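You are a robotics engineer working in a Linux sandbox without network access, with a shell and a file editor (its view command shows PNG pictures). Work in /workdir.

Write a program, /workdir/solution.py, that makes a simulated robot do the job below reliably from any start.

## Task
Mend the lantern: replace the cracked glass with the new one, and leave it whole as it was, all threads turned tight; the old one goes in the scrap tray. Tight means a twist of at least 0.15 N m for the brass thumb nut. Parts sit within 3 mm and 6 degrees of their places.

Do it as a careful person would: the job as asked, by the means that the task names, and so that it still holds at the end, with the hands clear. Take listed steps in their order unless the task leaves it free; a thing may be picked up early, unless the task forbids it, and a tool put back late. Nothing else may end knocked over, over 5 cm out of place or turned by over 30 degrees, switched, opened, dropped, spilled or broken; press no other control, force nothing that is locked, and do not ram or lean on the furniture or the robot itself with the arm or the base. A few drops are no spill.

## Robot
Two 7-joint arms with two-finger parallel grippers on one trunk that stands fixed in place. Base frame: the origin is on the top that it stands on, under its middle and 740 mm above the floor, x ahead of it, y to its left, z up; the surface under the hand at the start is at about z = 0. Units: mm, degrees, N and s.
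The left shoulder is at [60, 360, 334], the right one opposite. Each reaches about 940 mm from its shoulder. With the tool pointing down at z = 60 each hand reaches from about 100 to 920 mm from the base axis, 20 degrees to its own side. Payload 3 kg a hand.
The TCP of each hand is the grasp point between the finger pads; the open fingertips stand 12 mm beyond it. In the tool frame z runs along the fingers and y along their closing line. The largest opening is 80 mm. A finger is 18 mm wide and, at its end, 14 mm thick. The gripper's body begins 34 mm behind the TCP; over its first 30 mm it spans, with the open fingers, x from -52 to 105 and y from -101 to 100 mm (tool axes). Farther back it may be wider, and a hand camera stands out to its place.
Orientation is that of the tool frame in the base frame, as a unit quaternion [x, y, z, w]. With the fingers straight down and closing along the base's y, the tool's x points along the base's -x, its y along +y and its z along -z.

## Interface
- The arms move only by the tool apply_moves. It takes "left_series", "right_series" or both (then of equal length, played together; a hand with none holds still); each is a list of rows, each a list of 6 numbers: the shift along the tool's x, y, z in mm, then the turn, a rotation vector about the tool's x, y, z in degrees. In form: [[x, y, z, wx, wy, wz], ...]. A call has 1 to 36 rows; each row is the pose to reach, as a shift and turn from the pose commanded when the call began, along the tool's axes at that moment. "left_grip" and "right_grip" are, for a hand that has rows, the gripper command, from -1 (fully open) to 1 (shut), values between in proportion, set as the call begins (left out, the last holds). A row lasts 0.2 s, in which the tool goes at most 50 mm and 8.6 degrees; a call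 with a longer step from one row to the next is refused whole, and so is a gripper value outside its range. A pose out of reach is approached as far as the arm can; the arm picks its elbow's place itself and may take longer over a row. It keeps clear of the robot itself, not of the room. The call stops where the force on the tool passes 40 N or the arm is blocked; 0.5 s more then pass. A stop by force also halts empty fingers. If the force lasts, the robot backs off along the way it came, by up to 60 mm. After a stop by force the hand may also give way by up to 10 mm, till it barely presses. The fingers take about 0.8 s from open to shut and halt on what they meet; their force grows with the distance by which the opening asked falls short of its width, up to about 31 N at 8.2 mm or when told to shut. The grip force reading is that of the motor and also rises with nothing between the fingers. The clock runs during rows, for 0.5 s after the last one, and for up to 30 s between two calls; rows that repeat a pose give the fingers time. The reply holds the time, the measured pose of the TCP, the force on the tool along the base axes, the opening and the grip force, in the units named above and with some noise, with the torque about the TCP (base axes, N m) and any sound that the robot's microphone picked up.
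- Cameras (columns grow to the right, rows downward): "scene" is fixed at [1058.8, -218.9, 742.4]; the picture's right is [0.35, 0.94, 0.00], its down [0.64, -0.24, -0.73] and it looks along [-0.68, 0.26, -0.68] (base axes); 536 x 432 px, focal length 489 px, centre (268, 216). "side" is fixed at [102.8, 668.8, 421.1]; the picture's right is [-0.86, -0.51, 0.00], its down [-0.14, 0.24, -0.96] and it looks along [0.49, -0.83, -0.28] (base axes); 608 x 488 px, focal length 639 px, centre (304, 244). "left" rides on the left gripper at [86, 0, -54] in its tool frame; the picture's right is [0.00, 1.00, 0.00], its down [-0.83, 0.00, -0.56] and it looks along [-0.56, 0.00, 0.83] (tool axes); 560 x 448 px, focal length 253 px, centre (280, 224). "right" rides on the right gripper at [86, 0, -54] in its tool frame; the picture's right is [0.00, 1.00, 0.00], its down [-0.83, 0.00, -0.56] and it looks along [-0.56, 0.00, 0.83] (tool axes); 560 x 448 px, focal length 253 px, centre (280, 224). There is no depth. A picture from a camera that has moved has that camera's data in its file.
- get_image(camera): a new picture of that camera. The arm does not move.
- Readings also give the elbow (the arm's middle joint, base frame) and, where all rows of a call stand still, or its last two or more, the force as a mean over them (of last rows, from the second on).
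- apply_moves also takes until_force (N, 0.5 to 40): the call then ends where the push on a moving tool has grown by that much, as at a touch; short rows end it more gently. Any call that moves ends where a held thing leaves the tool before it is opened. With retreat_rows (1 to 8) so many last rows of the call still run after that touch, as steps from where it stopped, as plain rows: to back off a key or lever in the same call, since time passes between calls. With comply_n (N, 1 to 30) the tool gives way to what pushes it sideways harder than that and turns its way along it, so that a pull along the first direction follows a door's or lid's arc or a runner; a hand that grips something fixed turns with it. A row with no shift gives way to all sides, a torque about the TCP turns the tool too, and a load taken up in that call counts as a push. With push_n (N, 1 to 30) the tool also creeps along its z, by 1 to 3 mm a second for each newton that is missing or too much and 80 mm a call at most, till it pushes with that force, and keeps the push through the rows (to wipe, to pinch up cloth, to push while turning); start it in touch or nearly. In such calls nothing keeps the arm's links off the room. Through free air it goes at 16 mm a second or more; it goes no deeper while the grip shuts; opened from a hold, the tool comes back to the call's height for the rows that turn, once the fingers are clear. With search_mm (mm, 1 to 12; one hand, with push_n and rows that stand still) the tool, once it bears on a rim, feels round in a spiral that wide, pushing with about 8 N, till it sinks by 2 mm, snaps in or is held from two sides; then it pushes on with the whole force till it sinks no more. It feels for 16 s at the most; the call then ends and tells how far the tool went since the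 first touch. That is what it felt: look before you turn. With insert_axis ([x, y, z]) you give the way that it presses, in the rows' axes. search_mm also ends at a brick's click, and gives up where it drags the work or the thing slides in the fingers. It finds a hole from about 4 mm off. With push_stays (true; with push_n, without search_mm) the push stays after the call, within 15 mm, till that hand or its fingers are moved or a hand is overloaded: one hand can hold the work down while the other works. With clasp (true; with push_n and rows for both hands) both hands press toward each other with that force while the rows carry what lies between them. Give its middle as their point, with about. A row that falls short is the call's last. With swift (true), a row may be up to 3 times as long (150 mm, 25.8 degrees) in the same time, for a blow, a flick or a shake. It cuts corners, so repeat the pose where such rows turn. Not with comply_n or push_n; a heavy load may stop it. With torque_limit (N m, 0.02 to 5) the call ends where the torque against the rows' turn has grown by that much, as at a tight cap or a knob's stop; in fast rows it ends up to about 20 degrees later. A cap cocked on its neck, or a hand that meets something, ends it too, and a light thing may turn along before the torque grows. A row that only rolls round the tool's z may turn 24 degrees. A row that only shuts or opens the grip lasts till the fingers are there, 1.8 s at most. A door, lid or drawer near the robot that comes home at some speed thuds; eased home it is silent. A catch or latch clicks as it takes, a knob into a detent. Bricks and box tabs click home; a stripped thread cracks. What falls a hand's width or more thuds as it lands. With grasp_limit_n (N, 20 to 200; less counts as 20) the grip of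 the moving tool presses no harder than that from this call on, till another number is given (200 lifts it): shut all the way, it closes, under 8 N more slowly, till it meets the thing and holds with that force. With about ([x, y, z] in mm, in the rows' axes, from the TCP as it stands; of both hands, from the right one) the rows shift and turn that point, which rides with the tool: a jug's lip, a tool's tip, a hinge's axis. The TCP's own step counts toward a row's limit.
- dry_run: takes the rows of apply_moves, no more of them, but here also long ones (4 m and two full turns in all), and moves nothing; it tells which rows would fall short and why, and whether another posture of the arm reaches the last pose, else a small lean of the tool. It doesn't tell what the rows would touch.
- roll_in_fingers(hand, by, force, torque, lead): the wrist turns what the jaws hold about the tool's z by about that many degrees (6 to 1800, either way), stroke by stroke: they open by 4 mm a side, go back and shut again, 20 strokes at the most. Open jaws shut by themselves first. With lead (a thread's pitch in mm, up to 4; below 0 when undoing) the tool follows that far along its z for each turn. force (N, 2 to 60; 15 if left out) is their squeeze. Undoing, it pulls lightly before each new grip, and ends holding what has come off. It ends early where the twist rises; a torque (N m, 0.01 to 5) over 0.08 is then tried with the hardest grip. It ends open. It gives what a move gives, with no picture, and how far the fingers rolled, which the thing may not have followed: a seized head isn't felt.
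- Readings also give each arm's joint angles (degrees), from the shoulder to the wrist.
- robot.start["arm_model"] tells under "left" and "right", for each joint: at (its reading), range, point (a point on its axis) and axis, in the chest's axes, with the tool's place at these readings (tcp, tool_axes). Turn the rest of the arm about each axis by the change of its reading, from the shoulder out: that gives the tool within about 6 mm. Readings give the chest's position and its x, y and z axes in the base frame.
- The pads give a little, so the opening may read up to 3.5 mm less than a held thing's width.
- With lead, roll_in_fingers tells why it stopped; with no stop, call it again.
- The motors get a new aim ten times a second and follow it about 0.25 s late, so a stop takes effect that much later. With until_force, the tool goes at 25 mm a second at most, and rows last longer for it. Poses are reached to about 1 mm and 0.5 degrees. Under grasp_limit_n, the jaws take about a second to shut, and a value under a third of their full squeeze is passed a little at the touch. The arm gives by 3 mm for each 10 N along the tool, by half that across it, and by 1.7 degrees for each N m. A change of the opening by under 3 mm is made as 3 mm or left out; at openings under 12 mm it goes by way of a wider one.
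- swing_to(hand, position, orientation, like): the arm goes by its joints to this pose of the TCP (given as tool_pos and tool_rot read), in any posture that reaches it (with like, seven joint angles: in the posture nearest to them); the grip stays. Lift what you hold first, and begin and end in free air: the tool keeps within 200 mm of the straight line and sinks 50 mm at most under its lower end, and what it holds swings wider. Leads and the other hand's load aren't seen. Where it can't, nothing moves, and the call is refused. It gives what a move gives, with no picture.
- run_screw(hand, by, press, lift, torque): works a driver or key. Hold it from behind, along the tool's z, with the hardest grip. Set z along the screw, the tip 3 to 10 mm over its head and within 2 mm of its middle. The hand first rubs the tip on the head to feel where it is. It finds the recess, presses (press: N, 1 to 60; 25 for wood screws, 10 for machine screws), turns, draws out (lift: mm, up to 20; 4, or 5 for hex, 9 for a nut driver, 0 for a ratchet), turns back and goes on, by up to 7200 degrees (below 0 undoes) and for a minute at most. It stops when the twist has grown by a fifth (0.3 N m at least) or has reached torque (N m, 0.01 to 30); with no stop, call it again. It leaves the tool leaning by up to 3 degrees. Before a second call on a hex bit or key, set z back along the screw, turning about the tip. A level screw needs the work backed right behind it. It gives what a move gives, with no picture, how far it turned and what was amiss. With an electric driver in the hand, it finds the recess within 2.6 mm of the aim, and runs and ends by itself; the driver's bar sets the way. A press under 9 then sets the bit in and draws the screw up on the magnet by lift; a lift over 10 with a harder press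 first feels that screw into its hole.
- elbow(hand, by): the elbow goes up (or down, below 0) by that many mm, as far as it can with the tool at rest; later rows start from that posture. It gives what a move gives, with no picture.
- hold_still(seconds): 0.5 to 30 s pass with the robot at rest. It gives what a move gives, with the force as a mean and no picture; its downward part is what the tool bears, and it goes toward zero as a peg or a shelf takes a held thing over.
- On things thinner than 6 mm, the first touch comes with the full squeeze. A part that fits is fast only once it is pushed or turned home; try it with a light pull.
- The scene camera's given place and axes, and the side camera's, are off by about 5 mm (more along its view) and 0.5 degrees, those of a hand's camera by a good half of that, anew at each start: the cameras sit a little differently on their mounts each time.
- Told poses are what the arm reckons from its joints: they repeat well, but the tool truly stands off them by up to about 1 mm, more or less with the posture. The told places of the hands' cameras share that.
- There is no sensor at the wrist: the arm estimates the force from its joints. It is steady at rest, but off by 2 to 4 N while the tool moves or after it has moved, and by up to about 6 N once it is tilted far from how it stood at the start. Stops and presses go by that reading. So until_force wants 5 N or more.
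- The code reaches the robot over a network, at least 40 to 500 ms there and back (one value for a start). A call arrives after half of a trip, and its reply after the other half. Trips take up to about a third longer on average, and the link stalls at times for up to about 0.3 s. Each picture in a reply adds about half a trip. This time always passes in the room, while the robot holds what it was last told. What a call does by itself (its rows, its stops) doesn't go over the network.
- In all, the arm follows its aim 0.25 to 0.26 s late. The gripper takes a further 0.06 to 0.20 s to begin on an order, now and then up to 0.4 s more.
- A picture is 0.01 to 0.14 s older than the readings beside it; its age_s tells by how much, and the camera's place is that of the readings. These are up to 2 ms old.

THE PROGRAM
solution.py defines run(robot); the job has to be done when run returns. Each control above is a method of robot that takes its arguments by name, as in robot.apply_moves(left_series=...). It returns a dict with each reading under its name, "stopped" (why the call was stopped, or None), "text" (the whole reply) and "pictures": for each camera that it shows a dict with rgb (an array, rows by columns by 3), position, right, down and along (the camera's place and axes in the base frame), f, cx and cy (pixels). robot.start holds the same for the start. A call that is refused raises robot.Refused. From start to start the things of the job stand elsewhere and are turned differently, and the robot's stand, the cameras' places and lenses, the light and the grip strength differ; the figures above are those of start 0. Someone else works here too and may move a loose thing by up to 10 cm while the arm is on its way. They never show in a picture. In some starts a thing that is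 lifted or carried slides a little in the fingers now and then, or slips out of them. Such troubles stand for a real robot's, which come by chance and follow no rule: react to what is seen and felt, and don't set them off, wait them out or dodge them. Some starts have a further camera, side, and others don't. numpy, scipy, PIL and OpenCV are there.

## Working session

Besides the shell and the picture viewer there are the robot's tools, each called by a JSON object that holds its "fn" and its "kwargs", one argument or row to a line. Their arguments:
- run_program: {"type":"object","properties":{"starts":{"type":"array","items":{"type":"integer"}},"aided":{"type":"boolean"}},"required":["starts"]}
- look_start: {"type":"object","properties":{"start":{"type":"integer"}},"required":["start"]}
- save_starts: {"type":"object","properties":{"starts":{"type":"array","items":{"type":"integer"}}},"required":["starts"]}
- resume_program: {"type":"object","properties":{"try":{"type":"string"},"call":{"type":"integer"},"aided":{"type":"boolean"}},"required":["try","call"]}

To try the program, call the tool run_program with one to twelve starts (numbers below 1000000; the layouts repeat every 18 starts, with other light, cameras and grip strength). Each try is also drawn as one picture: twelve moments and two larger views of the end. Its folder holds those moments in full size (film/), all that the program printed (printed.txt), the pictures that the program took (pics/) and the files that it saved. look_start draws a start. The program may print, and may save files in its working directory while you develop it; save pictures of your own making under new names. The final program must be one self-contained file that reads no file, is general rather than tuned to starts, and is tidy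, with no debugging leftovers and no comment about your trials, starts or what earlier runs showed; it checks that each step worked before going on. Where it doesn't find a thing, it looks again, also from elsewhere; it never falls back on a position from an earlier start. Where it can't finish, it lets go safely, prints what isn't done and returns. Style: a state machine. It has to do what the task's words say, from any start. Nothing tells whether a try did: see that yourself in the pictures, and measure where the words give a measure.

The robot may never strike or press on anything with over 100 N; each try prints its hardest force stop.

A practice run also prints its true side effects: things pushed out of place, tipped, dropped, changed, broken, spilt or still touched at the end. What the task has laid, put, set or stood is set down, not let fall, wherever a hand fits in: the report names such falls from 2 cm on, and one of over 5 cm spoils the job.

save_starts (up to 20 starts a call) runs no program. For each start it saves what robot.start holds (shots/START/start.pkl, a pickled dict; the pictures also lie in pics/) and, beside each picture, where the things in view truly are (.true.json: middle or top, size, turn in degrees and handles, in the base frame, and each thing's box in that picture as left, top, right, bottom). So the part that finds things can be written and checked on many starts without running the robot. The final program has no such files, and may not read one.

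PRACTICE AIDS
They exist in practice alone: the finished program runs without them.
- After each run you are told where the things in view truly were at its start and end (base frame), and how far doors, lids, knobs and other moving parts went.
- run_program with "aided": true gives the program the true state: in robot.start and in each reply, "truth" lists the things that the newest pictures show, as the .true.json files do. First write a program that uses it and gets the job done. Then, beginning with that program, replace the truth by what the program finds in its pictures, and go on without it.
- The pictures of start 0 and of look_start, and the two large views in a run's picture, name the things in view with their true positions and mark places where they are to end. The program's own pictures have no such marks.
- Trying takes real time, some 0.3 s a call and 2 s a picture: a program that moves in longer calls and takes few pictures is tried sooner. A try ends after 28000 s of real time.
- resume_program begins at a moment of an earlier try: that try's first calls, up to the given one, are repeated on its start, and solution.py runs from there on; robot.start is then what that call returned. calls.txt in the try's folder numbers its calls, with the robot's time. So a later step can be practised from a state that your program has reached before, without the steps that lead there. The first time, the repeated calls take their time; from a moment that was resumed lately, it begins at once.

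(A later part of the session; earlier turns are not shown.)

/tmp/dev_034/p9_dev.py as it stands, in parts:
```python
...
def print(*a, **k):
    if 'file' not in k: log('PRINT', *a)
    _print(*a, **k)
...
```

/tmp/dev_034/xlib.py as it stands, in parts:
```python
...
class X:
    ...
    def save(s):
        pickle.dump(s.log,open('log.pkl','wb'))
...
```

View /tmp/ends036.png

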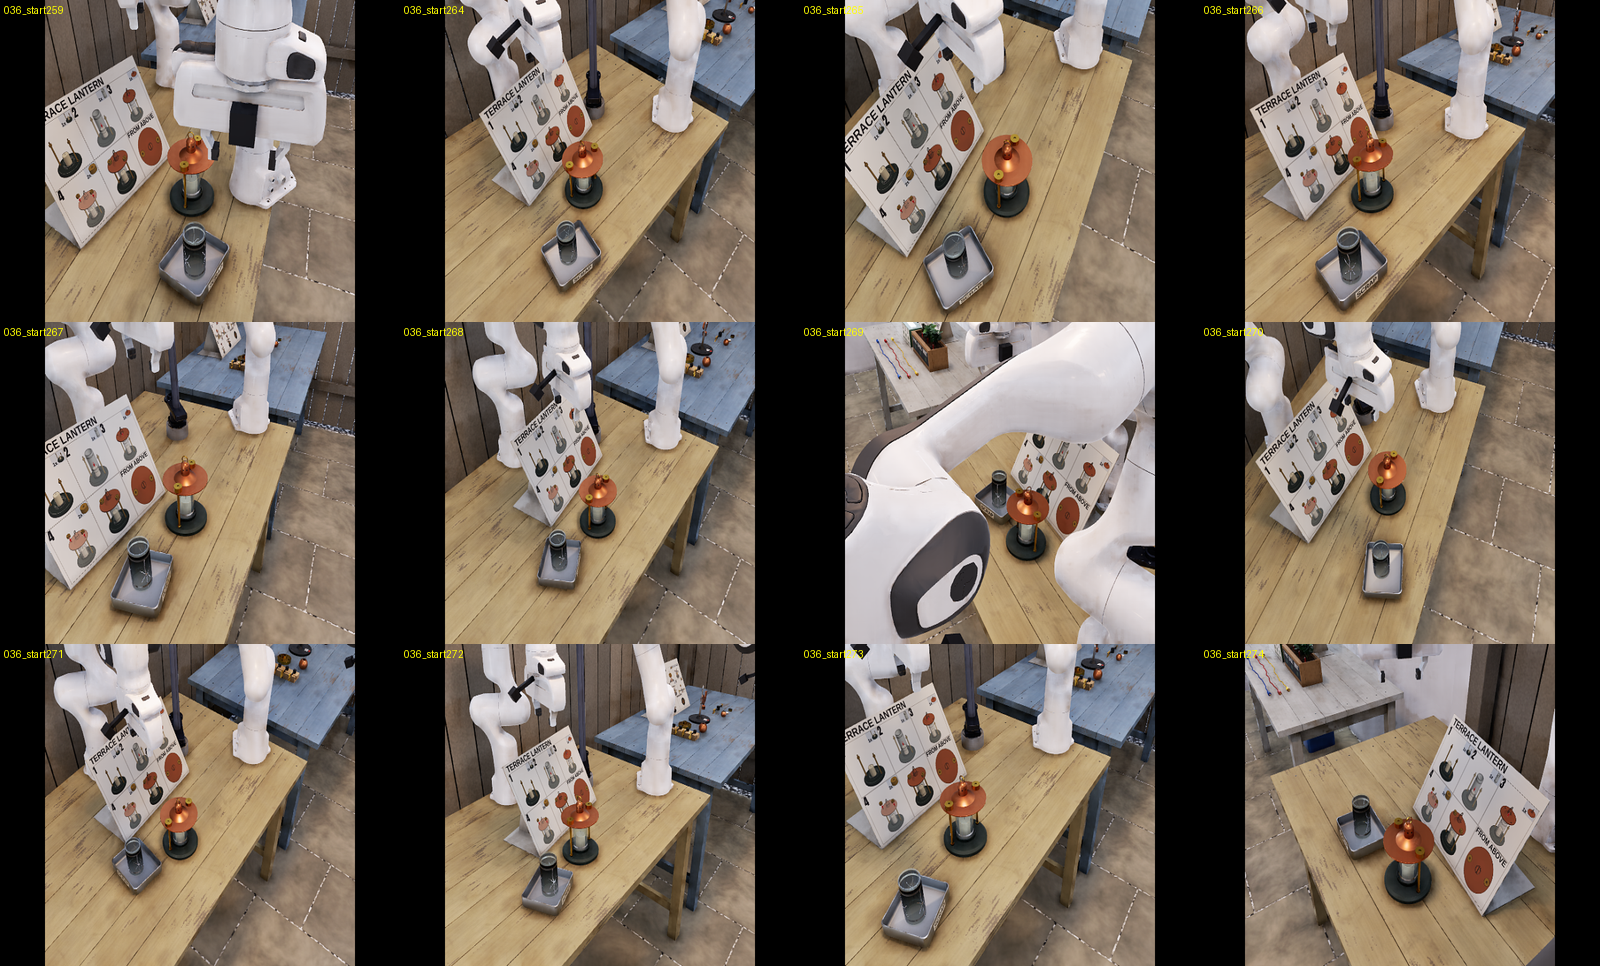

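```bash
cd /workdir; ls runs/036_start267/pics | head -30; python3 - <<'E'
import glob
from PIL import Image
a=Image.open(sorted(glob.glob('runs/036_start267/film/*.png'))[-1]).convert('RGB'); print(a.size)
b=Image.open(sorted(glob.glob('runs/036_start267/film/*.png'))[0]).convert('RGB')
w,h=a.size
box=(int(.1*w),int(.2*h),int(.7*w),int(.8*h))
M=Image.new('RGB',(1600,660))
M.paste(a.crop(box).resize((800,660),Image.LANCZOS),(0,0)); M.paste(b.crop(box).resize((800,660),Image.LANCZOS),(800,0)); M.save('/tmp/leaf.png')
E
```

```text
000_left.json
000_left.png
000_right.json
000_right.png
000_scene.json
000_scene.png
000_side.json
000_side.png
001_scene.json
001_scene.png
002_side.json
002_side.png
003_right.json
003_right.png
004_left.json
004_left.png
011_right.json
011_right.png
015_right.json
015_right.png
019_right.json
019_right.png
023_right.json
023_right.png
026_right.json
026_right.png
030_right.json
030_right.png
033_right.json
033_right.png
(640, 400)
```

View /tmp/leaf.png

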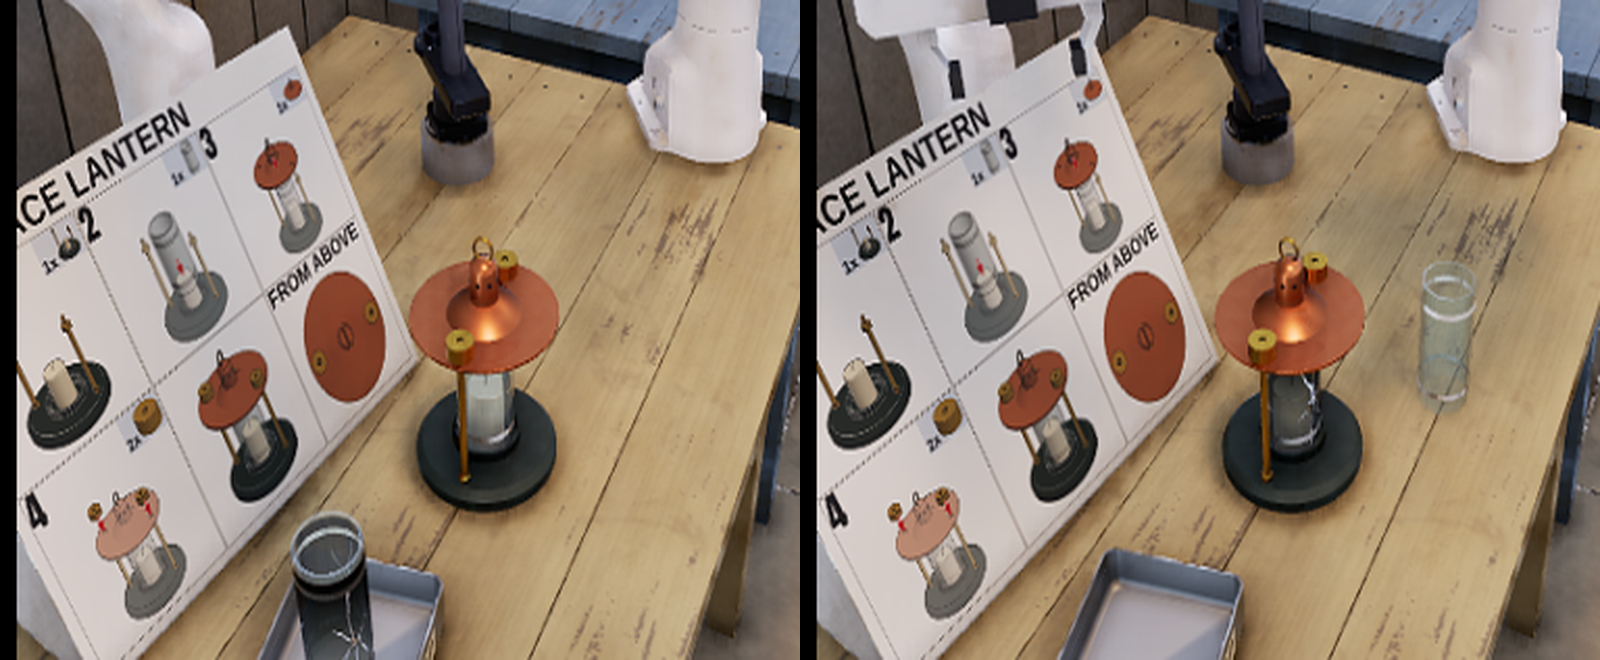

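{"fn": "run_program", "kwargs": {
  "starts": [275,276,277,278,279,280,281,1013,2021,3025,4034,5045],
  "aided": false
}}

```text
start 275: the program ran to its end; ended at 1399 s after 1001 calls; force stops 0; side effects: none; picture: runs/037_start275/film.png
truly, at the start (base frame, mm): glass middle [314.0, 68.0, 55.0], turned 97.0 degrees; lantern roof middle [389.0, -35.0, 161.0], turned 135.0 degrees; brass thumb nut middle [428.0, -74.0, 137.0], turned 135.0 degrees; brass thumb nut middle [350.0, 3.0, 137.0], turned 135.0 degrees; cracked glass middle [389.0, -35.0, 73.0], turned 135.0 degrees; lantern scrap top [508.0, -179.0, 4.0], turned 110.0 degrees; scrap tray middle [508.0, -179.0, 18.0], turned 110.0 degrees; leaflet middle [193.0, -219.0, 133.0], turned 135.0 degrees; lantern foot middle [389.0, -35.0, 71.0], turned 135.0 degrees
truly, at the end (base frame, mm): glass middle [382.0, -40.0, 73.0], turned 172.0 degrees; lantern roof middle [381.0, -39.0, 161.0], turned 120.0 degrees; brass thumb nut middle [408.0, -88.0, 137.0], turned 179.0 degrees; brass thumb nut middle [353.0, 7.0, 137.0], turned 115.0 degrees; cracked glass middle [508.0, -185.0, 59.0], turned 23.0 degrees; lantern scrap top [508.0, -179.0, 4.0], turned 110.0 degrees; scrap tray middle [508.0, -179.0, 18.0], turned 110.0 degrees; lantern foot middle [381.0, -41.0, 71.0], turned 120.0 degrees
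A nut is tight: it bore 0.42 N m.
PICK_UP: the nut has moved
A nut is tight: it bore 0.31 N m.
The lantern is mended, and the cracked glass is in the tray.

start 276: the program ran to its end; ended at 1562 s after 914 calls; force stops 0; side effects: none; picture: runs/037_start276/film.png
truly, at the start (base frame, mm): glass middle [328.0, 70.0, 55.0], turned 119.0 degrees; lantern roof middle [460.0, -35.0, 161.0], turned 135.0 degrees; brass thumb nut middle [499.0, -74.0, 137.0], turned 135.0 degrees; brass thumb nut middle [421.0, 4.0, 137.0], turned 135.0 degrees; cracked glass middle [460.0, -35.0, 73.0], turned 135.0 degrees; lantern scrap top [641.0, -92.0, 4.0], turned 140.0 degrees; leaflet middle [344.0, -286.0, 133.0], turned 150.0 degrees; scrap tray middle [641.0, -92.0, 18.0], turned 140.0 degrees; lantern foot middle [460.0, -35.0, 71.0], turned 135.0 degrees
truly, at the end (base frame, mm): glass middle [461.0, -30.0, 73.0], turned -177.0 degrees; lantern roof middle [461.0, -29.0, 161.0], turned 136.0 degrees; brass thumb nut middle [500.0, -69.0, 137.0], turned -161.0 degrees; brass thumb nut middle [421.0, 8.0, 137.0], turned 122.0 degrees; cracked glass middle [648.0, -92.0, 59.0], turned 109.0 degrees; lantern scrap top [641.0, -92.0, 4.0], turned 140.0 degrees; leaflet middle [344.0, -286.0, 133.0], turned 150.0 degrees; lantern foot middle [461.0, -31.0, 71.0], turned 136.0 degrees
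PICK_UP: the cracked glass left the fingers
A nut is tight: it bore 0.33 N m.
A nut is tight: it bore 0.27 N m.
The lantern is mended, and the cracked glass is in the tray.

start 277: the program ran to its end; ended at 1426 s after 1375 calls; force stops 0; side effects: none; picture: runs/037_start277/film.png
truly, at the start (base frame, mm): glass middle [23.0, 198.0, 55.0], turned -44.0 degrees; lantern roof middle [247.0, 318.0, 161.0], turned -135.0 degrees; brass thumb nut middle [286.0, 357.0, 137.0], turned -135.0 degrees; brass thumb nut middle [209.0, 279.0, 137.0], turned -135.0 degrees; cracked glass middle [247.0, 318.0, 73.0], turned -135.0 degrees; lantern scrap top [337.0, 510.0, 4.0], turned -150.0 degrees; leaflet middle [470.0, 137.0, 133.0], turned -149.0 degrees; scrap tray middle [337.0, 510.0, 18.0], turned -150.0 degrees; lantern foot middle [247.0, 318.0, 71.0], turned -135.0 degrees
truly, at the end (base frame, mm): glass middle [251.0, 309.0, 73.0], turned -58.0 degrees; lantern roof middle [252.0, 309.0, 161.0], turned -140.0 degrees; brass thumb nut middle [293.0, 345.0, 137.0], turned -61.0 degrees; brass thumb nut middle [209.0, 274.0, 137.0], turned -169.0 degrees; cracked glass middle [338.0, 513.0, 59.0], turned -65.0 degrees; lantern scrap top [337.0, 510.0, 4.0], turned -150.0 degrees; leaflet middle [470.0, 137.0, 133.0], turned -149.0 degrees; scrap tray middle [337.0, 510.0, 18.0], turned -150.0 degrees; lantern foot middle [251.0, 309.0, 71.0], turned -140.0 degrees
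A nut is tight: it bore 0.46 N m.
A nut is tight: it bore 0.33 N m.
The lantern is mended, and the cracked glass is in the tray.

start 278: the program ran to its end; ended at 1227 s after 914 calls; force stops 0; side effects: none; picture: runs/037_start278/film.png
truly, at the start (base frame, mm): glass middle [344.0, 71.0, 55.0], turned 122.0 degrees; lantern roof middle [460.0, -35.0, 161.0], turned 135.0 degrees; brass thumb nut middle [498.0, -74.0, 137.0], turned 135.0 degrees; brass thumb nut middle [421.0, 3.0, 137.0], turned 135.0 degrees; cracked glass middle [460.0, -35.0, 73.0], turned 135.0 degrees; lantern scrap top [659.0, -127.0, 4.0], turned 142.0 degrees; scrap tray middle [659.0, -127.0, 18.0], turned 142.0 degrees; lantern foot middle [460.0, -35.0, 71.0], turned 135.0 degrees; leaflet middle [279.0, -276.0, 133.0], turned 135.0 degrees
truly, at the end (base frame, mm): glass middle [458.0, -42.0, 73.0], turned -170.0 degrees; lantern roof middle [460.0, -41.0, 161.0], turned 139.0 degrees; brass thumb nut middle [500.0, -78.0, 137.0], turned 78.0 degrees; brass thumb nut middle [417.0, -6.0, 137.0], turned 78.0 degrees; cracked glass middle [658.0, -119.0, 59.0], turned 23.0 degrees; lantern scrap top [659.0, -127.0, 4.0], turned 142.0 degrees; lantern foot middle [459.0, -42.0, 71.0], turned 139.0 degrees
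A nut is tight: it bore 0.41 N m.
PICK_UP: the nut has moved
A nut is tight: it bore 0.36 N m.
The lantern is mended, and the cracked glass is in the tray.

start 279: the program ran to its end; ended at 1337 s after 939 calls; force stops 0; side effects: none; picture: runs/037_start279/film.png
truly, at the start (base frame, mm): glass middle [373.0, 139.0, 55.0], turned 82.0 degrees; lantern roof middle [460.0, -106.0, 161.0], turned 135.0 degrees; brass thumb nut middle [498.0, -145.0, 137.0], turned 135.0 degrees; brass thumb nut middle [421.0, -67.0, 137.0], turned 135.0 degrees; cracked glass middle [460.0, -106.0, 73.0], turned 135.0 degrees; lantern scrap top [659.0, -253.0, 4.0], turned 120.0 degrees; leaflet middle [232.0, -231.0, 133.0], turned 135.0 degrees; lantern foot middle [460.0, -106.0, 71.0], turned 135.0 degrees; scrap tray middle [659.0, -253.0, 18.0], turned 120.0 degrees
truly, at the end (base frame, mm): glass middle [460.0, -101.0, 73.0], turned -162.0 degrees; lantern roof middle [461.0, -100.0, 161.0], turned 127.0 degrees; brass thumb nut middle [494.0, -145.0, 137.0], turned 159.0 degrees; brass thumb nut middle [427.0, -57.0, 137.0], turned -1.0 degrees; cracked glass middle [657.0, -263.0, 59.0], turned 11.0 degrees; lantern scrap top [659.0, -253.0, 4.0], turned 120.0 degrees
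UNSCREW: the nut left the fingers
A nut is tight: it bore 0.49 N m.
SET_NUT: the nut left the fingers
A nut is tight: it bore 0.50 N m.
The lantern is mended, and the cracked glass is in the tray.

start 280: the program ran to its end; ended at 1247 s after 936 calls; force stops 0; side effects: none; picture: runs/037_start280/film.png
truly, at the start (base frame, mm): glass middle [456.0, 156.0, 55.0], turned -150.0 degrees; lantern roof middle [460.0, -35.0, 161.0], turned 135.0 degrees; brass thumb nut middle [499.0, -74.0, 137.0], turned 135.0 degrees; brass thumb nut middle [421.0, 4.0, 137.0], turned 135.0 degrees; cracked glass middle [460.0, -35.0, 73.0], turned 135.0 degrees; lantern scrap top [617.0, -183.0, 4.0], turned 104.0 degrees; lantern foot middle [460.0, -35.0, 71.0], turned 135.0 degrees; scrap tray middle [617.0, -183.0, 18.0], turned 104.0 degrees; leaflet middle [250.0, -205.0, 133.0], turned 148.0 degrees
truly, at the end (base frame, mm): glass middle [463.0, -36.0, 73.0], turned -41.0 degrees; lantern roof middle [463.0, -36.0, 161.0], turned 139.0 degrees; brass thumb nut middle [505.0, -72.0, 137.0], turned -170.0 degrees; brass thumb nut middle [422.0, -1.0, 137.0], turned 87.0 degrees; cracked glass middle [619.0, -190.0, 59.0], turned 19.0 degrees; lantern scrap top [617.0, -183.0, 4.0], turned 104.0 degrees; lantern foot middle [463.0, -36.0, 71.0], turned 140.0 degrees
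SET_NUT: the nut left the fingers
PICK_UP: the nut left the fingers
A nut is tight: it bore 0.41 N m.
A nut is tight: it bore 0.32 N m.
The lantern is mended, and the cracked glass is in the tray.

start 281: the program ran to its end; ended at 1577 s after 975 calls; force stops 0; side effects: none; picture: runs/037_start281/film.png
truly, at the start (base frame, mm): glass middle [106.0, 143.0, 55.0], turned 78.0 degrees; lantern roof middle [389.0, 35.0, 161.0], turned 135.0 degrees; brass thumb nut middle [428.0, -4.0, 137.0], turned 135.0 degrees; brass thumb nut middle [350.0, 74.0, 137.0], turned 135.0 degrees; cracked glass middle [389.0, 35.0, 73.0], turned 135.0 degrees; lantern scrap top [526.0, -98.0, 4.0], turned 106.0 degrees; scrap tray middle [526.0, -98.0, 18.0], turned 106.0 degrees; leaflet middle [261.0, -190.0, 133.0], turned 131.0 degrees; lantern foot middle [389.0, 35.0, 71.0], turned 135.0 degrees
truly, at the end (base frame, mm): glass middle [396.0, 39.0, 73.0], turned 163.0 degrees; lantern roof middle [397.0, 38.0, 161.0], turned 136.0 degrees; brass thumb nut middle [435.0, 0.0, 137.0], turned -162.0 degrees; brass thumb nut middle [357.0, 77.0, 137.0], turned 36.0 degrees; cracked glass middle [538.0, -106.0, 59.0], turned 42.0 degrees; lantern scrap top [526.0, -98.0, 4.0], turned 106.0 degrees; leaflet middle [261.0, -190.0, 133.0], turned 131.0 degrees; scrap tray middle [526.0, -98.0, 18.0], turned 106.0 degrees; lantern foot middle [396.0, 38.0, 71.0], turned 135.0 degrees
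A nut is tight: it bore 0.55 N m.
A nut is tight: it bore 0.31 N m.
The lantern is mended, and the cracked glass is in the tray.

start 1013: the program ran to its end; ended at 1332 s after 958 calls; force stops 0; side effects: none; picture: runs/037_start1013/film.png
truly, at the start (base frame, mm): glass middle [314.0, 68.0, 55.0], turned 97.0 degrees; lantern roof middle [389.0, -35.0, 161.0], turned 135.0 degrees; brass thumb nut middle [428.0, -74.0, 137.0], turned 135.0 degrees; brass thumb nut middle [350.0, 4.0, 137.0], turned 135.0 degrees; cracked glass middle [389.0, -35.0, 73.0], turned 135.0 degrees; lantern scrap top [508.0, -178.0, 4.0], turned 110.0 degrees; scrap tray middle [508.0, -178.0, 18.0], turned 110.0 degrees; lantern foot middle [389.0, -35.0, 71.0], turned 135.0 degrees
truly, at the end (base frame, mm): glass middle [378.0, -48.0, 73.0], turned 173.0 degrees; lantern roof middle [380.0, -47.0, 161.0], turned 126.0 degrees; brass thumb nut middle [411.0, -92.0, 137.0], turned -82.0 degrees; brass thumb nut middle [346.0, -3.0, 137.0], turned 135.0 degrees; cracked glass middle [515.0, -191.0, 59.0], turned 23.0 degrees; lantern scrap top [508.0, -178.0, 4.0], turned 110.0 degrees; scrap tray middle [508.0, -178.0, 18.0], turned 110.0 degrees
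SEAT_ROOF: the roof left the fingers
A nut is tight: it bore 0.39 N m.
A nut is tight: it bore 0.36 N m.
The lantern is mended, and the cracked glass is in the tray.

start 2021: the program ran to its end; ended at 1298 s after 927 calls; force stops 0; side effects: none; picture: runs/037_start2021/film.png
truly, at the start (base frame, mm): glass middle [314.0, 68.0, 55.0], turned 97.0 degrees; lantern roof middle [389.0, -35.0, 161.0], turned 135.0 degrees; brass thumb nut middle [428.0, -74.0, 137.0], turned 135.0 degrees; brass thumb nut middle [350.0, 3.0, 137.0], turned 135.0 degrees; cracked glass middle [389.0, -35.0, 73.0], turned 135.0 degrees; lantern scrap top [508.0, -179.0, 4.0], turned 110.0 degrees; scrap tray middle [508.0, -179.0, 18.0], turned 110.0 degrees; leaflet middle [193.0, -219.0, 133.0], turned 135.0 degrees; lantern foot middle [389.0, -35.0, 71.0], turned 135.0 degrees
truly, at the end (base frame, mm): glass middle [384.0, -41.0, 73.0], turned 166.0 degrees; lantern roof middle [384.0, -41.0, 161.0], turned 118.0 degrees; brass thumb nut middle [410.0, -90.0, 137.0], turned -92.0 degrees; brass thumb nut middle [358.0, 7.0, 137.0], turned -58.0 degrees; cracked glass middle [518.0, -186.0, 59.0], turned 35.0 degrees; lantern scrap top [508.0, -179.0, 4.0], turned 110.0 degrees; scrap tray middle [508.0, -179.0, 18.0], turned 110.0 degrees
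A nut is tight: it bore 0.48 N m.
A nut is tight: it bore 0.31 N m.
The lantern is mended, and the cracked glass is in the tray.

start 3025: the program ran to its end; ended at 1023 s after 589 calls; force stops 0; side effects: none; picture: runs/037_start3025/film.png
truly, at the start (base frame, mm): glass middle [400.0, 156.0, 55.0], turned -89.0 degrees; lantern roof middle [460.0, -35.0, 161.0], turned 135.0 degrees; brass thumb nut middle [499.0, -74.0, 137.0], turned 135.0 degrees; brass thumb nut middle [421.0, 4.0, 137.0], turned 135.0 degrees; cracked glass middle [460.0, -35.0, 73.0], turned 135.0 degrees; lantern scrap top [539.0, -205.0, 4.0], turned 38.0 degrees; lantern foot middle [460.0, -35.0, 71.0], turned 135.0 degrees; leaflet middle [218.0, -174.0, 133.0], turned 136.0 degrees; scrap tray middle [539.0, -205.0, 18.0], turned 38.0 degrees
truly, at the end (base frame, mm): glass middle [462.0, -36.0, 73.0], turned 26.0 degrees; lantern roof middle [306.0, 37.0, 33.0], turned 125.0 degrees; brass thumb nut middle [504.0, -129.0, 12.0], turned -2.0 degrees; brass thumb nut middle [652.0, -107.0, 6.0], turned 46.0 degrees; cracked glass middle [541.0, -210.0, 59.0], turned 31.0 degrees; lantern scrap top [539.0, -205.0, 4.0], turned 38.0 degrees; scrap tray middle [539.0, -205.0, 18.0], turned 38.0 degrees; lantern foot middle [462.0, -36.0, 71.0], turned 138.0 degrees; leaflet middle [218.0, -174.0, 133.0], turned 136.0 degrees
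PUT_ASIDE: the nut left the fingers
PICK_UP: the right arm finds no way
PICK_UP: the right arm finds no way
PICK_UP: the left arm finds no way
PICK_UP: the right arm finds no way
PICK_UP: the right arm finds no way
PICK_UP: the left arm finds no way
PICK_UP: the right arm finds no way
PICK_UP: the right arm finds no way
Not done: the roof is not in its place; the nut is not tight; the nut is not tight.

start 4034: the program ran to its end; ended at 1391 s after 857 calls; force stops 0; side effects: none; picture: runs/037_start4034/film.png
truly, at the start (base frame, mm): glass middle [354.0, 132.0, 55.0], turned 0.0 degrees; lantern roof middle [460.0, -35.0, 161.0], turned 135.0 degrees; brass thumb nut middle [499.0, -74.0, 137.0], turned 135.0 degrees; brass thumb nut middle [421.0, 4.0, 137.0], turned 135.0 degrees; cracked glass middle [460.0, -35.0, 73.0], turned 135.0 degrees; lantern scrap top [639.0, -162.0, 4.0], turned 156.0 degrees; leaflet middle [250.0, -149.0, 133.0], turned 143.0 degrees; scrap tray middle [639.0, -162.0, 18.0], turned 156.0 degrees; lantern foot middle [460.0, -35.0, 71.0], turned 135.0 degrees
truly, at the end (base frame, mm): glass middle [460.0, -31.0, 73.0], turned 100.0 degrees; lantern roof middle [461.0, -31.0, 161.0], turned 137.0 degrees; brass thumb nut middle [501.0, -69.0, 137.0], turned -159.0 degrees; brass thumb nut middle [420.0, 6.0, 137.0], turned -60.0 degrees; cracked glass middle [633.0, -157.0, 59.0], turned 34.0 degrees; lantern scrap top [639.0, -162.0, 4.0], turned 156.0 degrees; lantern foot middle [460.0, -32.0, 71.0], turned 137.0 degrees
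PICK_UP: the roof left the fingers
A nut is tight: it bore 0.39 N m.
A nut is tight: it bore 0.37 N m.
The lantern is mended, and the cracked glass is in the tray.

start 5045: the program ran to its end; ended at 1504 s after 969 calls; force stops 0; side effects: none; picture: runs/037_start5045/film.png
truly, at the start (base frame, mm): glass middle [314.0, 68.0, 55.0], turned 97.0 degrees; lantern roof middle [389.0, -35.0, 161.0], turned 135.0 degrees; brass thumb nut middle [428.0, -74.0, 137.0], turned 135.0 degrees; brass thumb nut middle [350.0, 4.0, 137.0], turned 135.0 degrees; cracked glass middle [389.0, -35.0, 73.0], turned 135.0 degrees; lantern scrap top [508.0, -178.0, 4.0], turned 110.0 degrees; scrap tray middle [508.0, -178.0, 18.0], turned 110.0 degrees
truly, at the end (base frame, mm): glass middle [386.0, -29.0, 73.0], turned -178.0 degrees; lantern roof middle [388.0, -30.0, 161.0], turned 135.0 degrees; brass thumb nut middle [425.0, -69.0, 137.0], turned 179.0 degrees; brass thumb nut middle [347.0, 9.0, 137.0], turned -34.0 degrees; cracked glass middle [502.0, -188.0, 59.0], turned 36.0 degrees; lantern scrap top [508.0, -178.0, 4.0], turned 110.0 degrees; scrap tray middle [508.0, -178.0, 18.0], turned 110.0 degrees; lantern foot middle [386.0, -30.0, 71.0], turned 135.0 degrees
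A nut is tight: it bore 0.37 N m.
A nut is tight: it bore 0.35 N m.
The lantern is mended, and the cracked glass is in the tray.
```

View /workdir/runs/037_start3025/film.png

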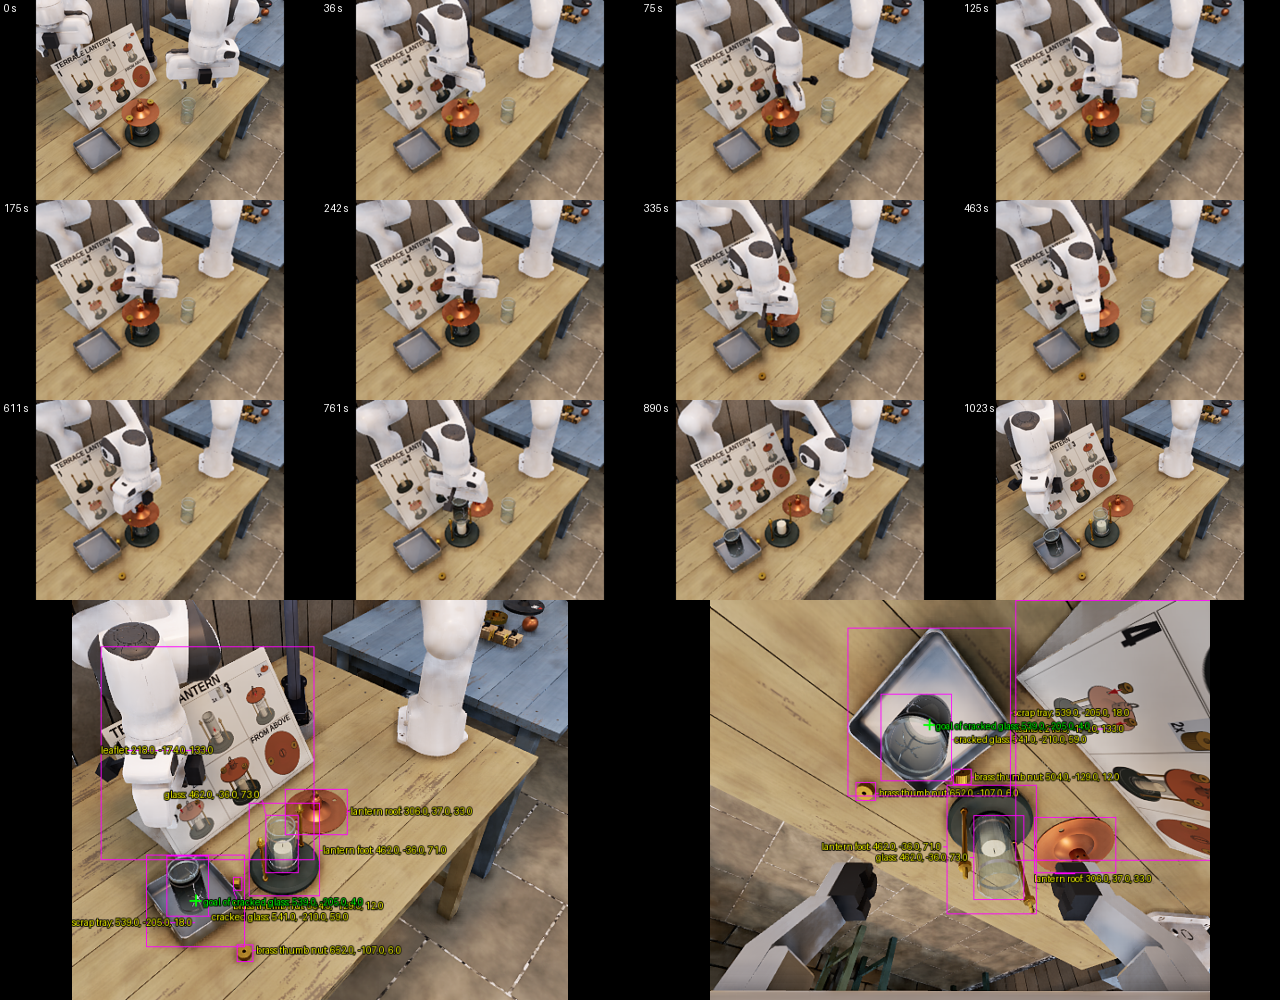

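```bash
cd /workdir; cp solution.py /tmp/final_036.py; cp -r dev /tmp/dev_037; cat dev/p3_arm.py
```

```text
# ---------------------------------------------------------------------------------- clearance

# What stands in the room: a rectangle widened by a radius.  Its top rises from front to back; it is so deep under that.
Block = namedtuple("Block", "pose half_x half_y radius front back deep", defaults=[1000.0])


def post(place, radius, top, deep=1000.0):
    return Block(Pose.upright(at_height(place, 0)), 0.0, 0.0, radius, top, top, deep)


def wall(start, end, radius, top):
    pose = Pose.upright(at_height((start + end) / 2, 0), bearing(end - start))
    return Block(pose, length(end - start) / 2, 0.0, radius, top, top)


def leaflet_blocks(pose):
    """The leaning sheet, and the space between its ribs: under it and behind it."""
    width, depth, height = LEAFLET_SIZE
    behind = pose * Pose.upright((0, depth / 2 + RIB_BACK / 2, 0), 180.0)
    return [Block(pose, width / 2, depth / 2, 12.0, 10.0, height, 35.0),
            Block(pose, RIB_OFFSET, depth / 2, 12.0, 10.0, height),
            Block(behind, RIB_OFFSET, RIB_BACK / 2, 8.0, 10.0, height / 2)]


def level_discs(places, radius):
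    return np.c_[places, np.full(len(places), radius)][:, None]


def lowered(pose, discs):
    """Discs (x, y, z, radius) that lie across a pose's z, as level ones that reach as low."""
    sag = discs[:, 3:] * np.sin(np.radians(pose.tilt))
    return np.c_[pose(discs[:, :3]) - sag * UP, discs[:, 3]]


def lift_needed(discs, blocks, margin, under=False):
    """How far level discs must rise to clear the blocks; below 0 where they do.  With under, small ones may pass beneath."""
    floor = np.full(discs.shape[:-1], -1000.0)
    reach = discs[..., 3] + margin
    for block in blocks:
        local, ends = block.pose.inverse()(discs[..., :3]), (-block.half_y, block.half_y + 1e-3)
        near = length((abs(local[..., :2]) - [block.half_x, block.half_y]).clip(0)) < block.radius + reach
        if under:
            bottom = np.interp(local[..., 1] - reach, ends, (block.front, block.back)) - block.deep
            near &= (discs[..., 2] + 35.0 > bottom) | (discs[..., 3] > 40.0)
        floor = np.where(near, np.maximum(floor, np.interp(local[..., 1] + reach, ends, (block.front, block.back))), floor)
    return (floor + 0.6 * margin - discs[..., 2]).max(-1)


# The hand as discs in the tool's frame: body, back, camera and wrist.
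HAND = np.array([(x, y, -34, 18) for x in (-14, 14) for y in np.linspace(-84, 84, 8)]
                + [(-36, -10, -41, 16), (-36, 10, -41, 16)]
                + [(48, 0, -34, 22), (74, 0, -34, 22), (88, 0, -46, 22), (80, 0, -70, 26)]
                + [(x, y, z, 26) for x in (-22, 22) for y in (-76, -25, 25, 76) for z in (-75, -120)] + [(0, 0, -165, 50)], float)


def fingers(opening):
    return np.array([(x, side * (opening / 2 + out), z, radius) for side in (-1, 1)
                     for x, out, z, radius in ((-2.5, 7, 12, 7.5), (2.5, 7, 12, 7.5), (0, 17, -10, 14))])


def off_table(pose, opening):
    return lowered(pose, fingers(opening))[:, 2].min() > 1.5 and lowered(pose, HAND)[:, 2].min() > 8.0


# ---------------------------------------------------------------------------------- the arms

class Trouble(Exception):
    """A step did not work."""


class OutOfSight(Trouble):
    """The lantern or the tray has to be looked for again."""


def line(start, end, step, turn_step=7.5):
    """Poses along the straight way from a pose (left out) to another."""
    shift = end.place - start.place
    rotation = Rotation.from_matrix(end.axes @ start.axes.T).as_rotvec(degrees=True)
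    count = int(max(length(shift) / step, length(rotation) / turn_step)) + 1
    return [Pose(start.place + t * shift, turn(t * rotation) @ start.axes) for t in np.arange(1, count + 1) / count]


class Arm:
    """One arm with its hand and camera.  The aim is the pose last commanded."""
    UPPER_ARM, FOREARM, WRIST_BACK, WRIST_UP, EYE = 326.6, 392.8, 88.0, 207.0, (86.0, 0.0, -54.0)
    MAX_ROWS, WIDE, MARGIN, SLIDE, CRUISE = 36, 80.0, 14.0, 9.0, 260.0
    DETOURS = ((0, 0), (-90, 0), (90, 0), (0, -90), (0, 90), (-180, 0), (0, -180), (0, 180))

    def __init__(self, robot, readings, side):
        self.robot, self.readings, self.side = robot, readings, side
        self.outward = 1.0 if side == "left" else -1.0
        model = readings["arm_model"][side]
        self.shoulder = Pose(readings["chest position"], np.array(readings["chest axes"]).T)(model["point"][1])
        self.roll_range = model["range"][6]
        self.camera, self.aim, self.load, self.parked = Camera(), self.pose, None, None
        self.aside = self.polar(self.aim.place)[1] + 20 * self.outward

    def reading(self, name):
        return np.array(self.readings[f"{self.side}_{name}"], float)

    @property
    def pose(self):
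        return Pose(self.reading("tool_pos"), Rotation.from_quat(self.reading("tool_rot")).as_matrix())

    @property
    def opening(self):
        return float(self.reading("grip_width"))

    def polar(self, place):
        """Distance and direction of a place from the shoulder, seen from above."""
        offset = at_height(place, 0) - at_height(self.shoulder, 0)
        return float(length(offset)), float(bearing(offset))

    def out_at(self, distance, direction, z):
        return at_height(self.shoulder + distance * heading(direction), z)

    def kept_out(self, place):
        """A place, moved out from the shoulder so far that the elbow does not go back, where no camera sees the room."""
        distance, direction = self.polar(place)
        return self.out_at(max(distance, np.interp(place[2], (150, 240, 450), (320, 380, 450))), direction, place[2])

    def roll(self, pose):
        """About what the last joint reads at a pose."""
        middle = np.mean(self.roll_range)
        return middle + wrap(self.outward * (pose.yaw - self.polar(pose.place)[1]) - middle)

    def wrist(self, pose):
        """About where the forearm ends: behind the hand, and set off toward the shoulder."""
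        up, back = -pose.axes[:, 2], -heading(self.polar(pose.place)[1])
        return pose.place + self.WRIST_UP * up + self.WRIST_BACK * (back - (back @ up) / (1 + up[2]) * (up + UP))

    def spans(self, pose, slack=0.0):
        """Whether a pose lies in the arm's range, the rest of the robot left aside.  Poses on the way get some slack."""
        spare = max(3.0, (180.0 - pose.tilt - slack) / 2)
        return (self.polar(pose.place)[0] > 270 - 2 * slack
                and 220 - slack < length(self.wrist(pose) - self.shoulder) < 700 + slack
                and self.roll_range[0] + spare < self.roll(pose) < self.roll_range[1] - spare)

    def serves(self, place):
        return 290 < self.polar(place)[0] < 750

    def limbs(self, whole):
        """The arm's fixed column or all of it, as it hides things in pictures."""
        foot, elbow, wrist = at_height(self.shoulder, 40), self.reading("elbow"), self.wrist(self.pose)
        limbs = [(foot - [30, 0, 0], foot, 95), (at_height(foot, 100), self.shoulder, 80)]
        if whole:
            limbs += [(self.shoulder, elbow, 80), (elbow, wrist, 70), (wrist, self.pose([0, 0, -60]), 90)]
        return limbs

    def discs(self, pose, opening, slide=0.0, slim=False):
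        """The underside of hand, forearm and load at a pose, if the load slides down by so much."""
        wrist = self.wrist(pose)
        span = length(self.shoulder - wrist)
        along = (self.shoulder - wrist) / span
        across = (UP - along * along[2]) / length(along[:2])
        cosine = np.clip((self.FOREARM ** 2 + span ** 2 - self.UPPER_ARM ** 2) / (2 * self.FOREARM * span), -1, 1)
        forearm, sideways = cosine * along + np.sqrt(1 - cosine ** 2) * across, np.cross(along, across)
        limb = [wrist + out * forearm + aside * sideways - 62 * UP
                for out in np.linspace(0, self.FOREARM, 6) for aside in ((-75, 0, 75) if out < 170 and not slim else (0,))]
        discs = [lowered(pose, np.r_[fingers(opening), HAND]), level_discs(limb, 55.0)[:, 0]]
        if self.load:
            discs.append(lowered((pose * self.load.held).raised(-slide), self.load.discs))
        return np.concatenate(discs)

    def rows(self, poses):
        rows, last = [], np.zeros(3)
        for pose in poses:
            step = self.aim.inverse() * pose
            rotation = Rotation.from_matrix(step.axes).as_rotvec(degrees=True)
            other_way = rotation * (1 - 360.0 / max(length(rotation), 1e-9))
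            last = min(rotation, other_way, key=lambda way: length(way - last))
            rows.append([round(float(value), 3) + 0.0 for value in np.r_[step.place, last]])
        return rows

    def call(self, control, **arguments):
        try:
            reply = getattr(self.robot, control)(**arguments)
        except self.robot.Refused as refusal:
            raise Trouble(f"{control} was refused: {refusal}") from refusal
        self.readings.update(reply)
        return reply

    def reaches(self, poses):
        """How many of the poses, one after the other, the robot itself finds in reach and clear of its body."""
        try:
            text = self.robot.dry_run(**{f"{self.side}_series": self.rows(poses)})["text"]
        except self.robot.Refused:
            return 0
        short = re.search(r"fall short: row (\d+)", text)
        return len(poses) if "every row is in reach" in text else int(short[1]) - 1 if short else 0

    def play(self, poses, opening=None, **options):
        """Sends the tool through poses.  Tells whether a limit given in the options ended the move."""
        self.parked, feeling = None, bool(options)
        if opening is not None:
            options[f"{self.side}_grip"] = float(np.clip(1 - 2 * opening / self.WIDE, -1, 1))
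        for first in range(0, len(poses), self.MAX_ROWS):
            batch = poses[first:first + self.MAX_ROWS]
            reply = self.call("apply_moves", **{f"{self.side}_series": self.rows(batch)}, **options)
            astray = length(self.pose.place - batch[-1].place) > 8.0
            self.aim = self.pose if reply["stopped"] or astray or "push_n" in options else batch[-1]
            slipped = "left the tool" in str(reply["stopped"])
            if self.load and (slipped or not self.load.fits(self.opening)):
                part, self.load = self.load, None
                part.lose(self.pose.place)
                raise Trouble(f"the {part.name} left the fingers")
            if reply["stopped"] and feeling and not slipped:
                return True
            if reply["stopped"] or (astray and not feeling):
                raise Trouble(f"the {self.side} arm did not get there: {reply['stopped'] or 'out of reach'}")
        return False

    def grip(self, opening):
        self.play([self.aim], opening)

    def move(self, goal, step=25.0):
        self.play(line(self.aim, goal, step) + [goal])

    def settle(self, goal):
        """Moves to a pose in free air, and corrects for what the arm falls short."""
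        for _ in range(3):
            self.aim = self.pose
            self.move(goal, 15.0)
            if length(self.pose.place - goal.place) < 0.35:
                break

    def feel_to(self, goal, step, force):
        """Moves to a pose unless it meets something, and tells whether it did."""
        return self.play(line(self.aim, goal, step), until_force=force)

    def feel(self, rise, step, force):
        return self.feel_to(self.aim.raised(rise), step, force)

    def rolled(self, yaw, step=23.5):
        """Poses that only roll the hand from its aim to a yaw."""
        angle = wrap(self.aim.yaw - yaw)
        count = int(abs(angle) / step) + 1
        return [self.aim.turned(angle * t * UP) for t in np.arange(1, count + 1) / count]

    def route(self, goal, blocks, opening, detour, rolling):
        """Poses from the aim to a goal: round the shoulder, and over the blocks with a margin.

        The detour goes outward and sideways; rolling is the stretch of the way in which the hand rolls.
        A load is carried no higher than it has to be; an empty hand keeps over the height of loose parts if it can,
        but one that leans rises only as it comes upright.
        """
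        start, step = self.aim, 15.0 if self.load else 36.0
        (r0, a0), (r1, a1) = self.polar(start.place), self.polar(goal.place)
        roll = self.outward * (self.roll(goal) - self.roll(start))
        leans = [Rotation.from_matrix(Pose.downward(p.place, p.yaw).axes.T @ p.axes).as_rotvec(degrees=True)
                 for p in (start, goal)]
        way = np.hypot(abs(r1 - r0) + np.pi * abs(detour[0]), np.radians(abs(a1 - a0)) * max(r0, r1) + np.pi * abs(detour[1]))
        t = np.linspace(0, 1, int(max(way / step, (abs(a1 - a0 + roll) + length(leans[1] - leans[0])) / 8.0)) + 2)
        radii = r0 + t * (r1 - r0) + detour[0] * np.sin(np.pi * t)
        angles = a0 + t * (a1 - a0) + np.degrees(detour[1] / max(r0, r1)) * np.sin(np.pi * t)
        yaws = start.yaw + angles - a0 + roll * np.interp(t, rolling, (0, 1))
        level = np.clip(0.0 if self.load else self.CRUISE, *sorted([start.place[2], goal.place[2]]))
        heights = np.minimum(np.linspace(start.place[2] if length(leans[0]) > 15 else level, level, len(t)), level)
        poses = [Pose.downward(self.out_at(radius, angle, z), yaw).turned(lean)
                 for radius, angle, z, yaw, lean in zip(radii, angles, heights, yaws, np.linspace(*leans, len(t)))]
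        discs = np.array([self.discs(pose, opening, self.SLIDE) for pose in poses])
        lifts = np.maximum(lift_needed(discs, blocks, self.MARGIN), 8.0 - discs[..., 2].min(-1))
        lifts = ndimage.maximum_filter1d(lifts.clip(0), 3)
        lifts = np.minimum(np.maximum.accumulate(lifts), np.maximum.accumulate(lifts[::-1])[::-1])
        path = [start]
        for pose in [pose.raised(lift) for pose, lift in zip(poses, lifts)] + [goal]:
            rise = pose.place[2] - path[-1].place[2]
            if abs(rise) > 10.0:
                corner = path[-1].raised(rise) if rise > 0 else pose.raised(-rise)
                path += line(path[-1], corner, 1.3 * step, 8.3) + [corner]
            path += line(path[-1], pose, 1.3 * step, 8.3)
        return path[1:] + [goal]

    def plan(self, poses, blocks, opening, cost):
        """The cheapest way to the first of some poses from which the others can be reached too, or None."""
        if not all(self.spans(pose) for pose in poses):
            return None
        far = length(poses[0].place[:2] - self.aim.place[:2]) > 80
        even = [(detour, (0, 1)) for detour in self.DETOURS[:None if far else 1]]
        uneven = [(detour, rolling) for detour in self.DETOURS[:5] for rolling in ((0, 0.5), (0.5, 1))]
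        for ways in (even, uneven):
            paths = [self.route(poses[0], blocks, opening, *way) for way in ways]
            for path in sorted((path for path in paths if all(self.spans(pose, 15.0) for pose in path[2:])), key=cost)[:4]:
                chosen = np.unique(np.linspace(0, len(path) - 1, self.MAX_ROWS - len(poses)).round().astype(int))
                reached = self.reaches([path[i] for i in chosen] + poses)
                if reached >= len(chosen) - 2:
                    return path if reached == len(chosen) + len(poses) else None
        return None

    def parkings(self, target):
        """Poses in which this arm leaves a place to the other, the best first.  The last is off to its side.

        For a place close by, it stands in line with it: the shoulder's bulges then do not point toward it.
        """
        distance, toward = self.polar(target)
        stands = [(angle, radius, z) for angle, radius, z in ((wrap(toward + 180), 600, 500), (toward, 500, 700))
                  if distance < 300 and -60 < self.outward * angle < 115]
        return [Pose.downward(self.out_at(radius, angle, z), angle) for angle, radius, z in stands + [(self.aside, 430, 400)]]

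    def elbow_sway(self):
        """How far the elbow stands beside the upright plane through shoulder and wrist."""
        return float(abs((self.reading("elbow") - self.shoulder) @ unit(np.cross(self.wrist(self.pose) - self.shoulder, UP))))

    def raise_elbow(self):
        """Brings the elbow back up where it has drifted aside: the clearances count on that."""
        if self.elbow_sway() > 110.0:
            with suppress(Trouble):
                self.call("elbow", hand=self.side, by=300.0)

    def park(self, pose):
        posture = [float(-self.outward * pose.yaw), 0.0, 0.0, 100.0, 0.0, 70.0, 0.0]
        self.call("swing_to", hand=self.side, position=pose.place.tolist(),
                  orientation=Rotation.from_matrix(pose.axes).as_quat().tolist(), like=posture)
        self.aim, self.parked = self.pose, pose
```

```bash
cd /workdir
cat dev/cov2.py; cat dev/x6.py; cat dev/sn.py; cat dev/f.sh; ls runs | grep -E "^03[45]"
```

```text
"""coverage of grasps for a nut that lies on the table near its carry route or its spot"""
from mp import *
import time
rng=np.random.default_rng(0)
def study(run,N=24):
    S=[(int(l[1:].split()[0]),l) for l in open(f'/workdir/runs/{run}/dev.txt') if 'STATE PICK_UP nut' in l]
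    j=snap(run,S[0][0]); offline(j); j.making_room=lambda a,p:iter([0])
    nuts=[n for n in j.nuts if n.where is Where.TABLE]; nut=nuts[0]; homes=[n.pose.place.copy() for n in nuts]
    def test(place):
        nut.pose=Pose.upright(place)
        for arm in j.arms_for(place):
            try: j.go_for(arm,nut)
            except Stop as s: return True
            except Trouble: pass
        return False
    out=[]; res=[]
    for kind in 'rm':
        n=ok=0
        while n<N:
            h=homes[rng.integers(len(homes))]; rod=at_height(j.lantern(j.nuts[rng.integers(2)].seat),0)
            p=rod+(h-rod)*rng.random()+np.r_[rng.normal(0,20,2),0] if kind=='r' else h+rng.uniform(40,100)*heading(rng.uniform(0,360))
            if lift_needed(level_discs(p[None],NUT_R-1),j.blocks([nut]),0.0)[0]>0 or j.table.edge_distance(p[None])[0]<10: continue
            r=test(p); n+=1; ok+=r; out.append((p,(0,160,0) if r else (0,0,255)))
        res.append(n-ok)
    nut.pose=Pose.upright(homes[0]); im=tomap(j,out)
    c=(int(550-j.lantern.place[1]*0.72),int(650-j.lantern.place[0]*0.72))
    print(run,'fails route/moved of',N,res,flush=True)
    return cv2.copyMakeBorder(im,300,300,300,300,0)[c[1]+300-230:c[1]+300+230,c[0]+300-230:c[0]+300+230]
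if __name__=='__main__':
    ims=[study(r) for r in sys.argv[2:]]
    while len(ims)%3: ims.append(ims[0]*0)
    cv2.imwrite(sys.argv[1],np.vstack([np.hstack(ims[i:i+3]) for i in range(0,len(ims),3)]))

def experiment(j):
    """drops the first nut back on its rod, twice; then tests the elbow control"""
    take, st = Job.take, dict(n=0)
    def t(self, arm, part, pose):
        was = part.where
        take(self, arm, part, pose)
        if part in self.nuts and was is Where.LANTERN and st['n'] < 3:
            st['n'] += 1
            arm.move(arm.aim.raised(10.0 * st['n'])); arm.load = None; arm.grip(32.0); arm.play([arm.aim] * 3); part.lose(arm.pose.place)
            log('PRINT INJECTED DROP on rod'); raise Trouble('the nut left the fingers')
    Job.take = t
    j.run()
import sys; sys.path.insert(0,"/workdir/dev")
from vw import *
import io
def snap(run,call):
    class U(pickle.Unpickler):
        def persistent_load(s,k): return globals()[k]
    j=Job.__new__(Job); j.__dict__.update(U(io.BytesIO(pickle.load(open(f'/workdir/runs/{run}/snaps.pkl','rb'))[call])).load()); return j
class Stop(Exception): pass
def offline(j):
    """dry runs always succeed; the first move raises Stop(path)"""
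    for a in j.arms:
        a.reaches=lambda poses:len(poses)
        def play(poses,*x,a=a,**k): raise Stop(a.side,poses)
        a.play=play; a.park=lambda p,a=a:setattr(a,'parked',p)
f () { python3 /workdir/dev/lg.py $1 $2 $3 "${4:-.}" | sed -E 's/stopped in row ([0-9]+).*changed.*/STOP\1/; s/ (thumb nut|tern foot|tern roof|ked glass)//g' | cut -c1-${W:-150}; }
034_start246
034_start247
034_start248
034_start249
034_start250
034_start251
034_start252
034_start253
034_start254
034_start255
034_start256
034_start257
035_start253
035_start403
035_start408
035_start409
035_start410
035_start411
035_start412
035_start413
```

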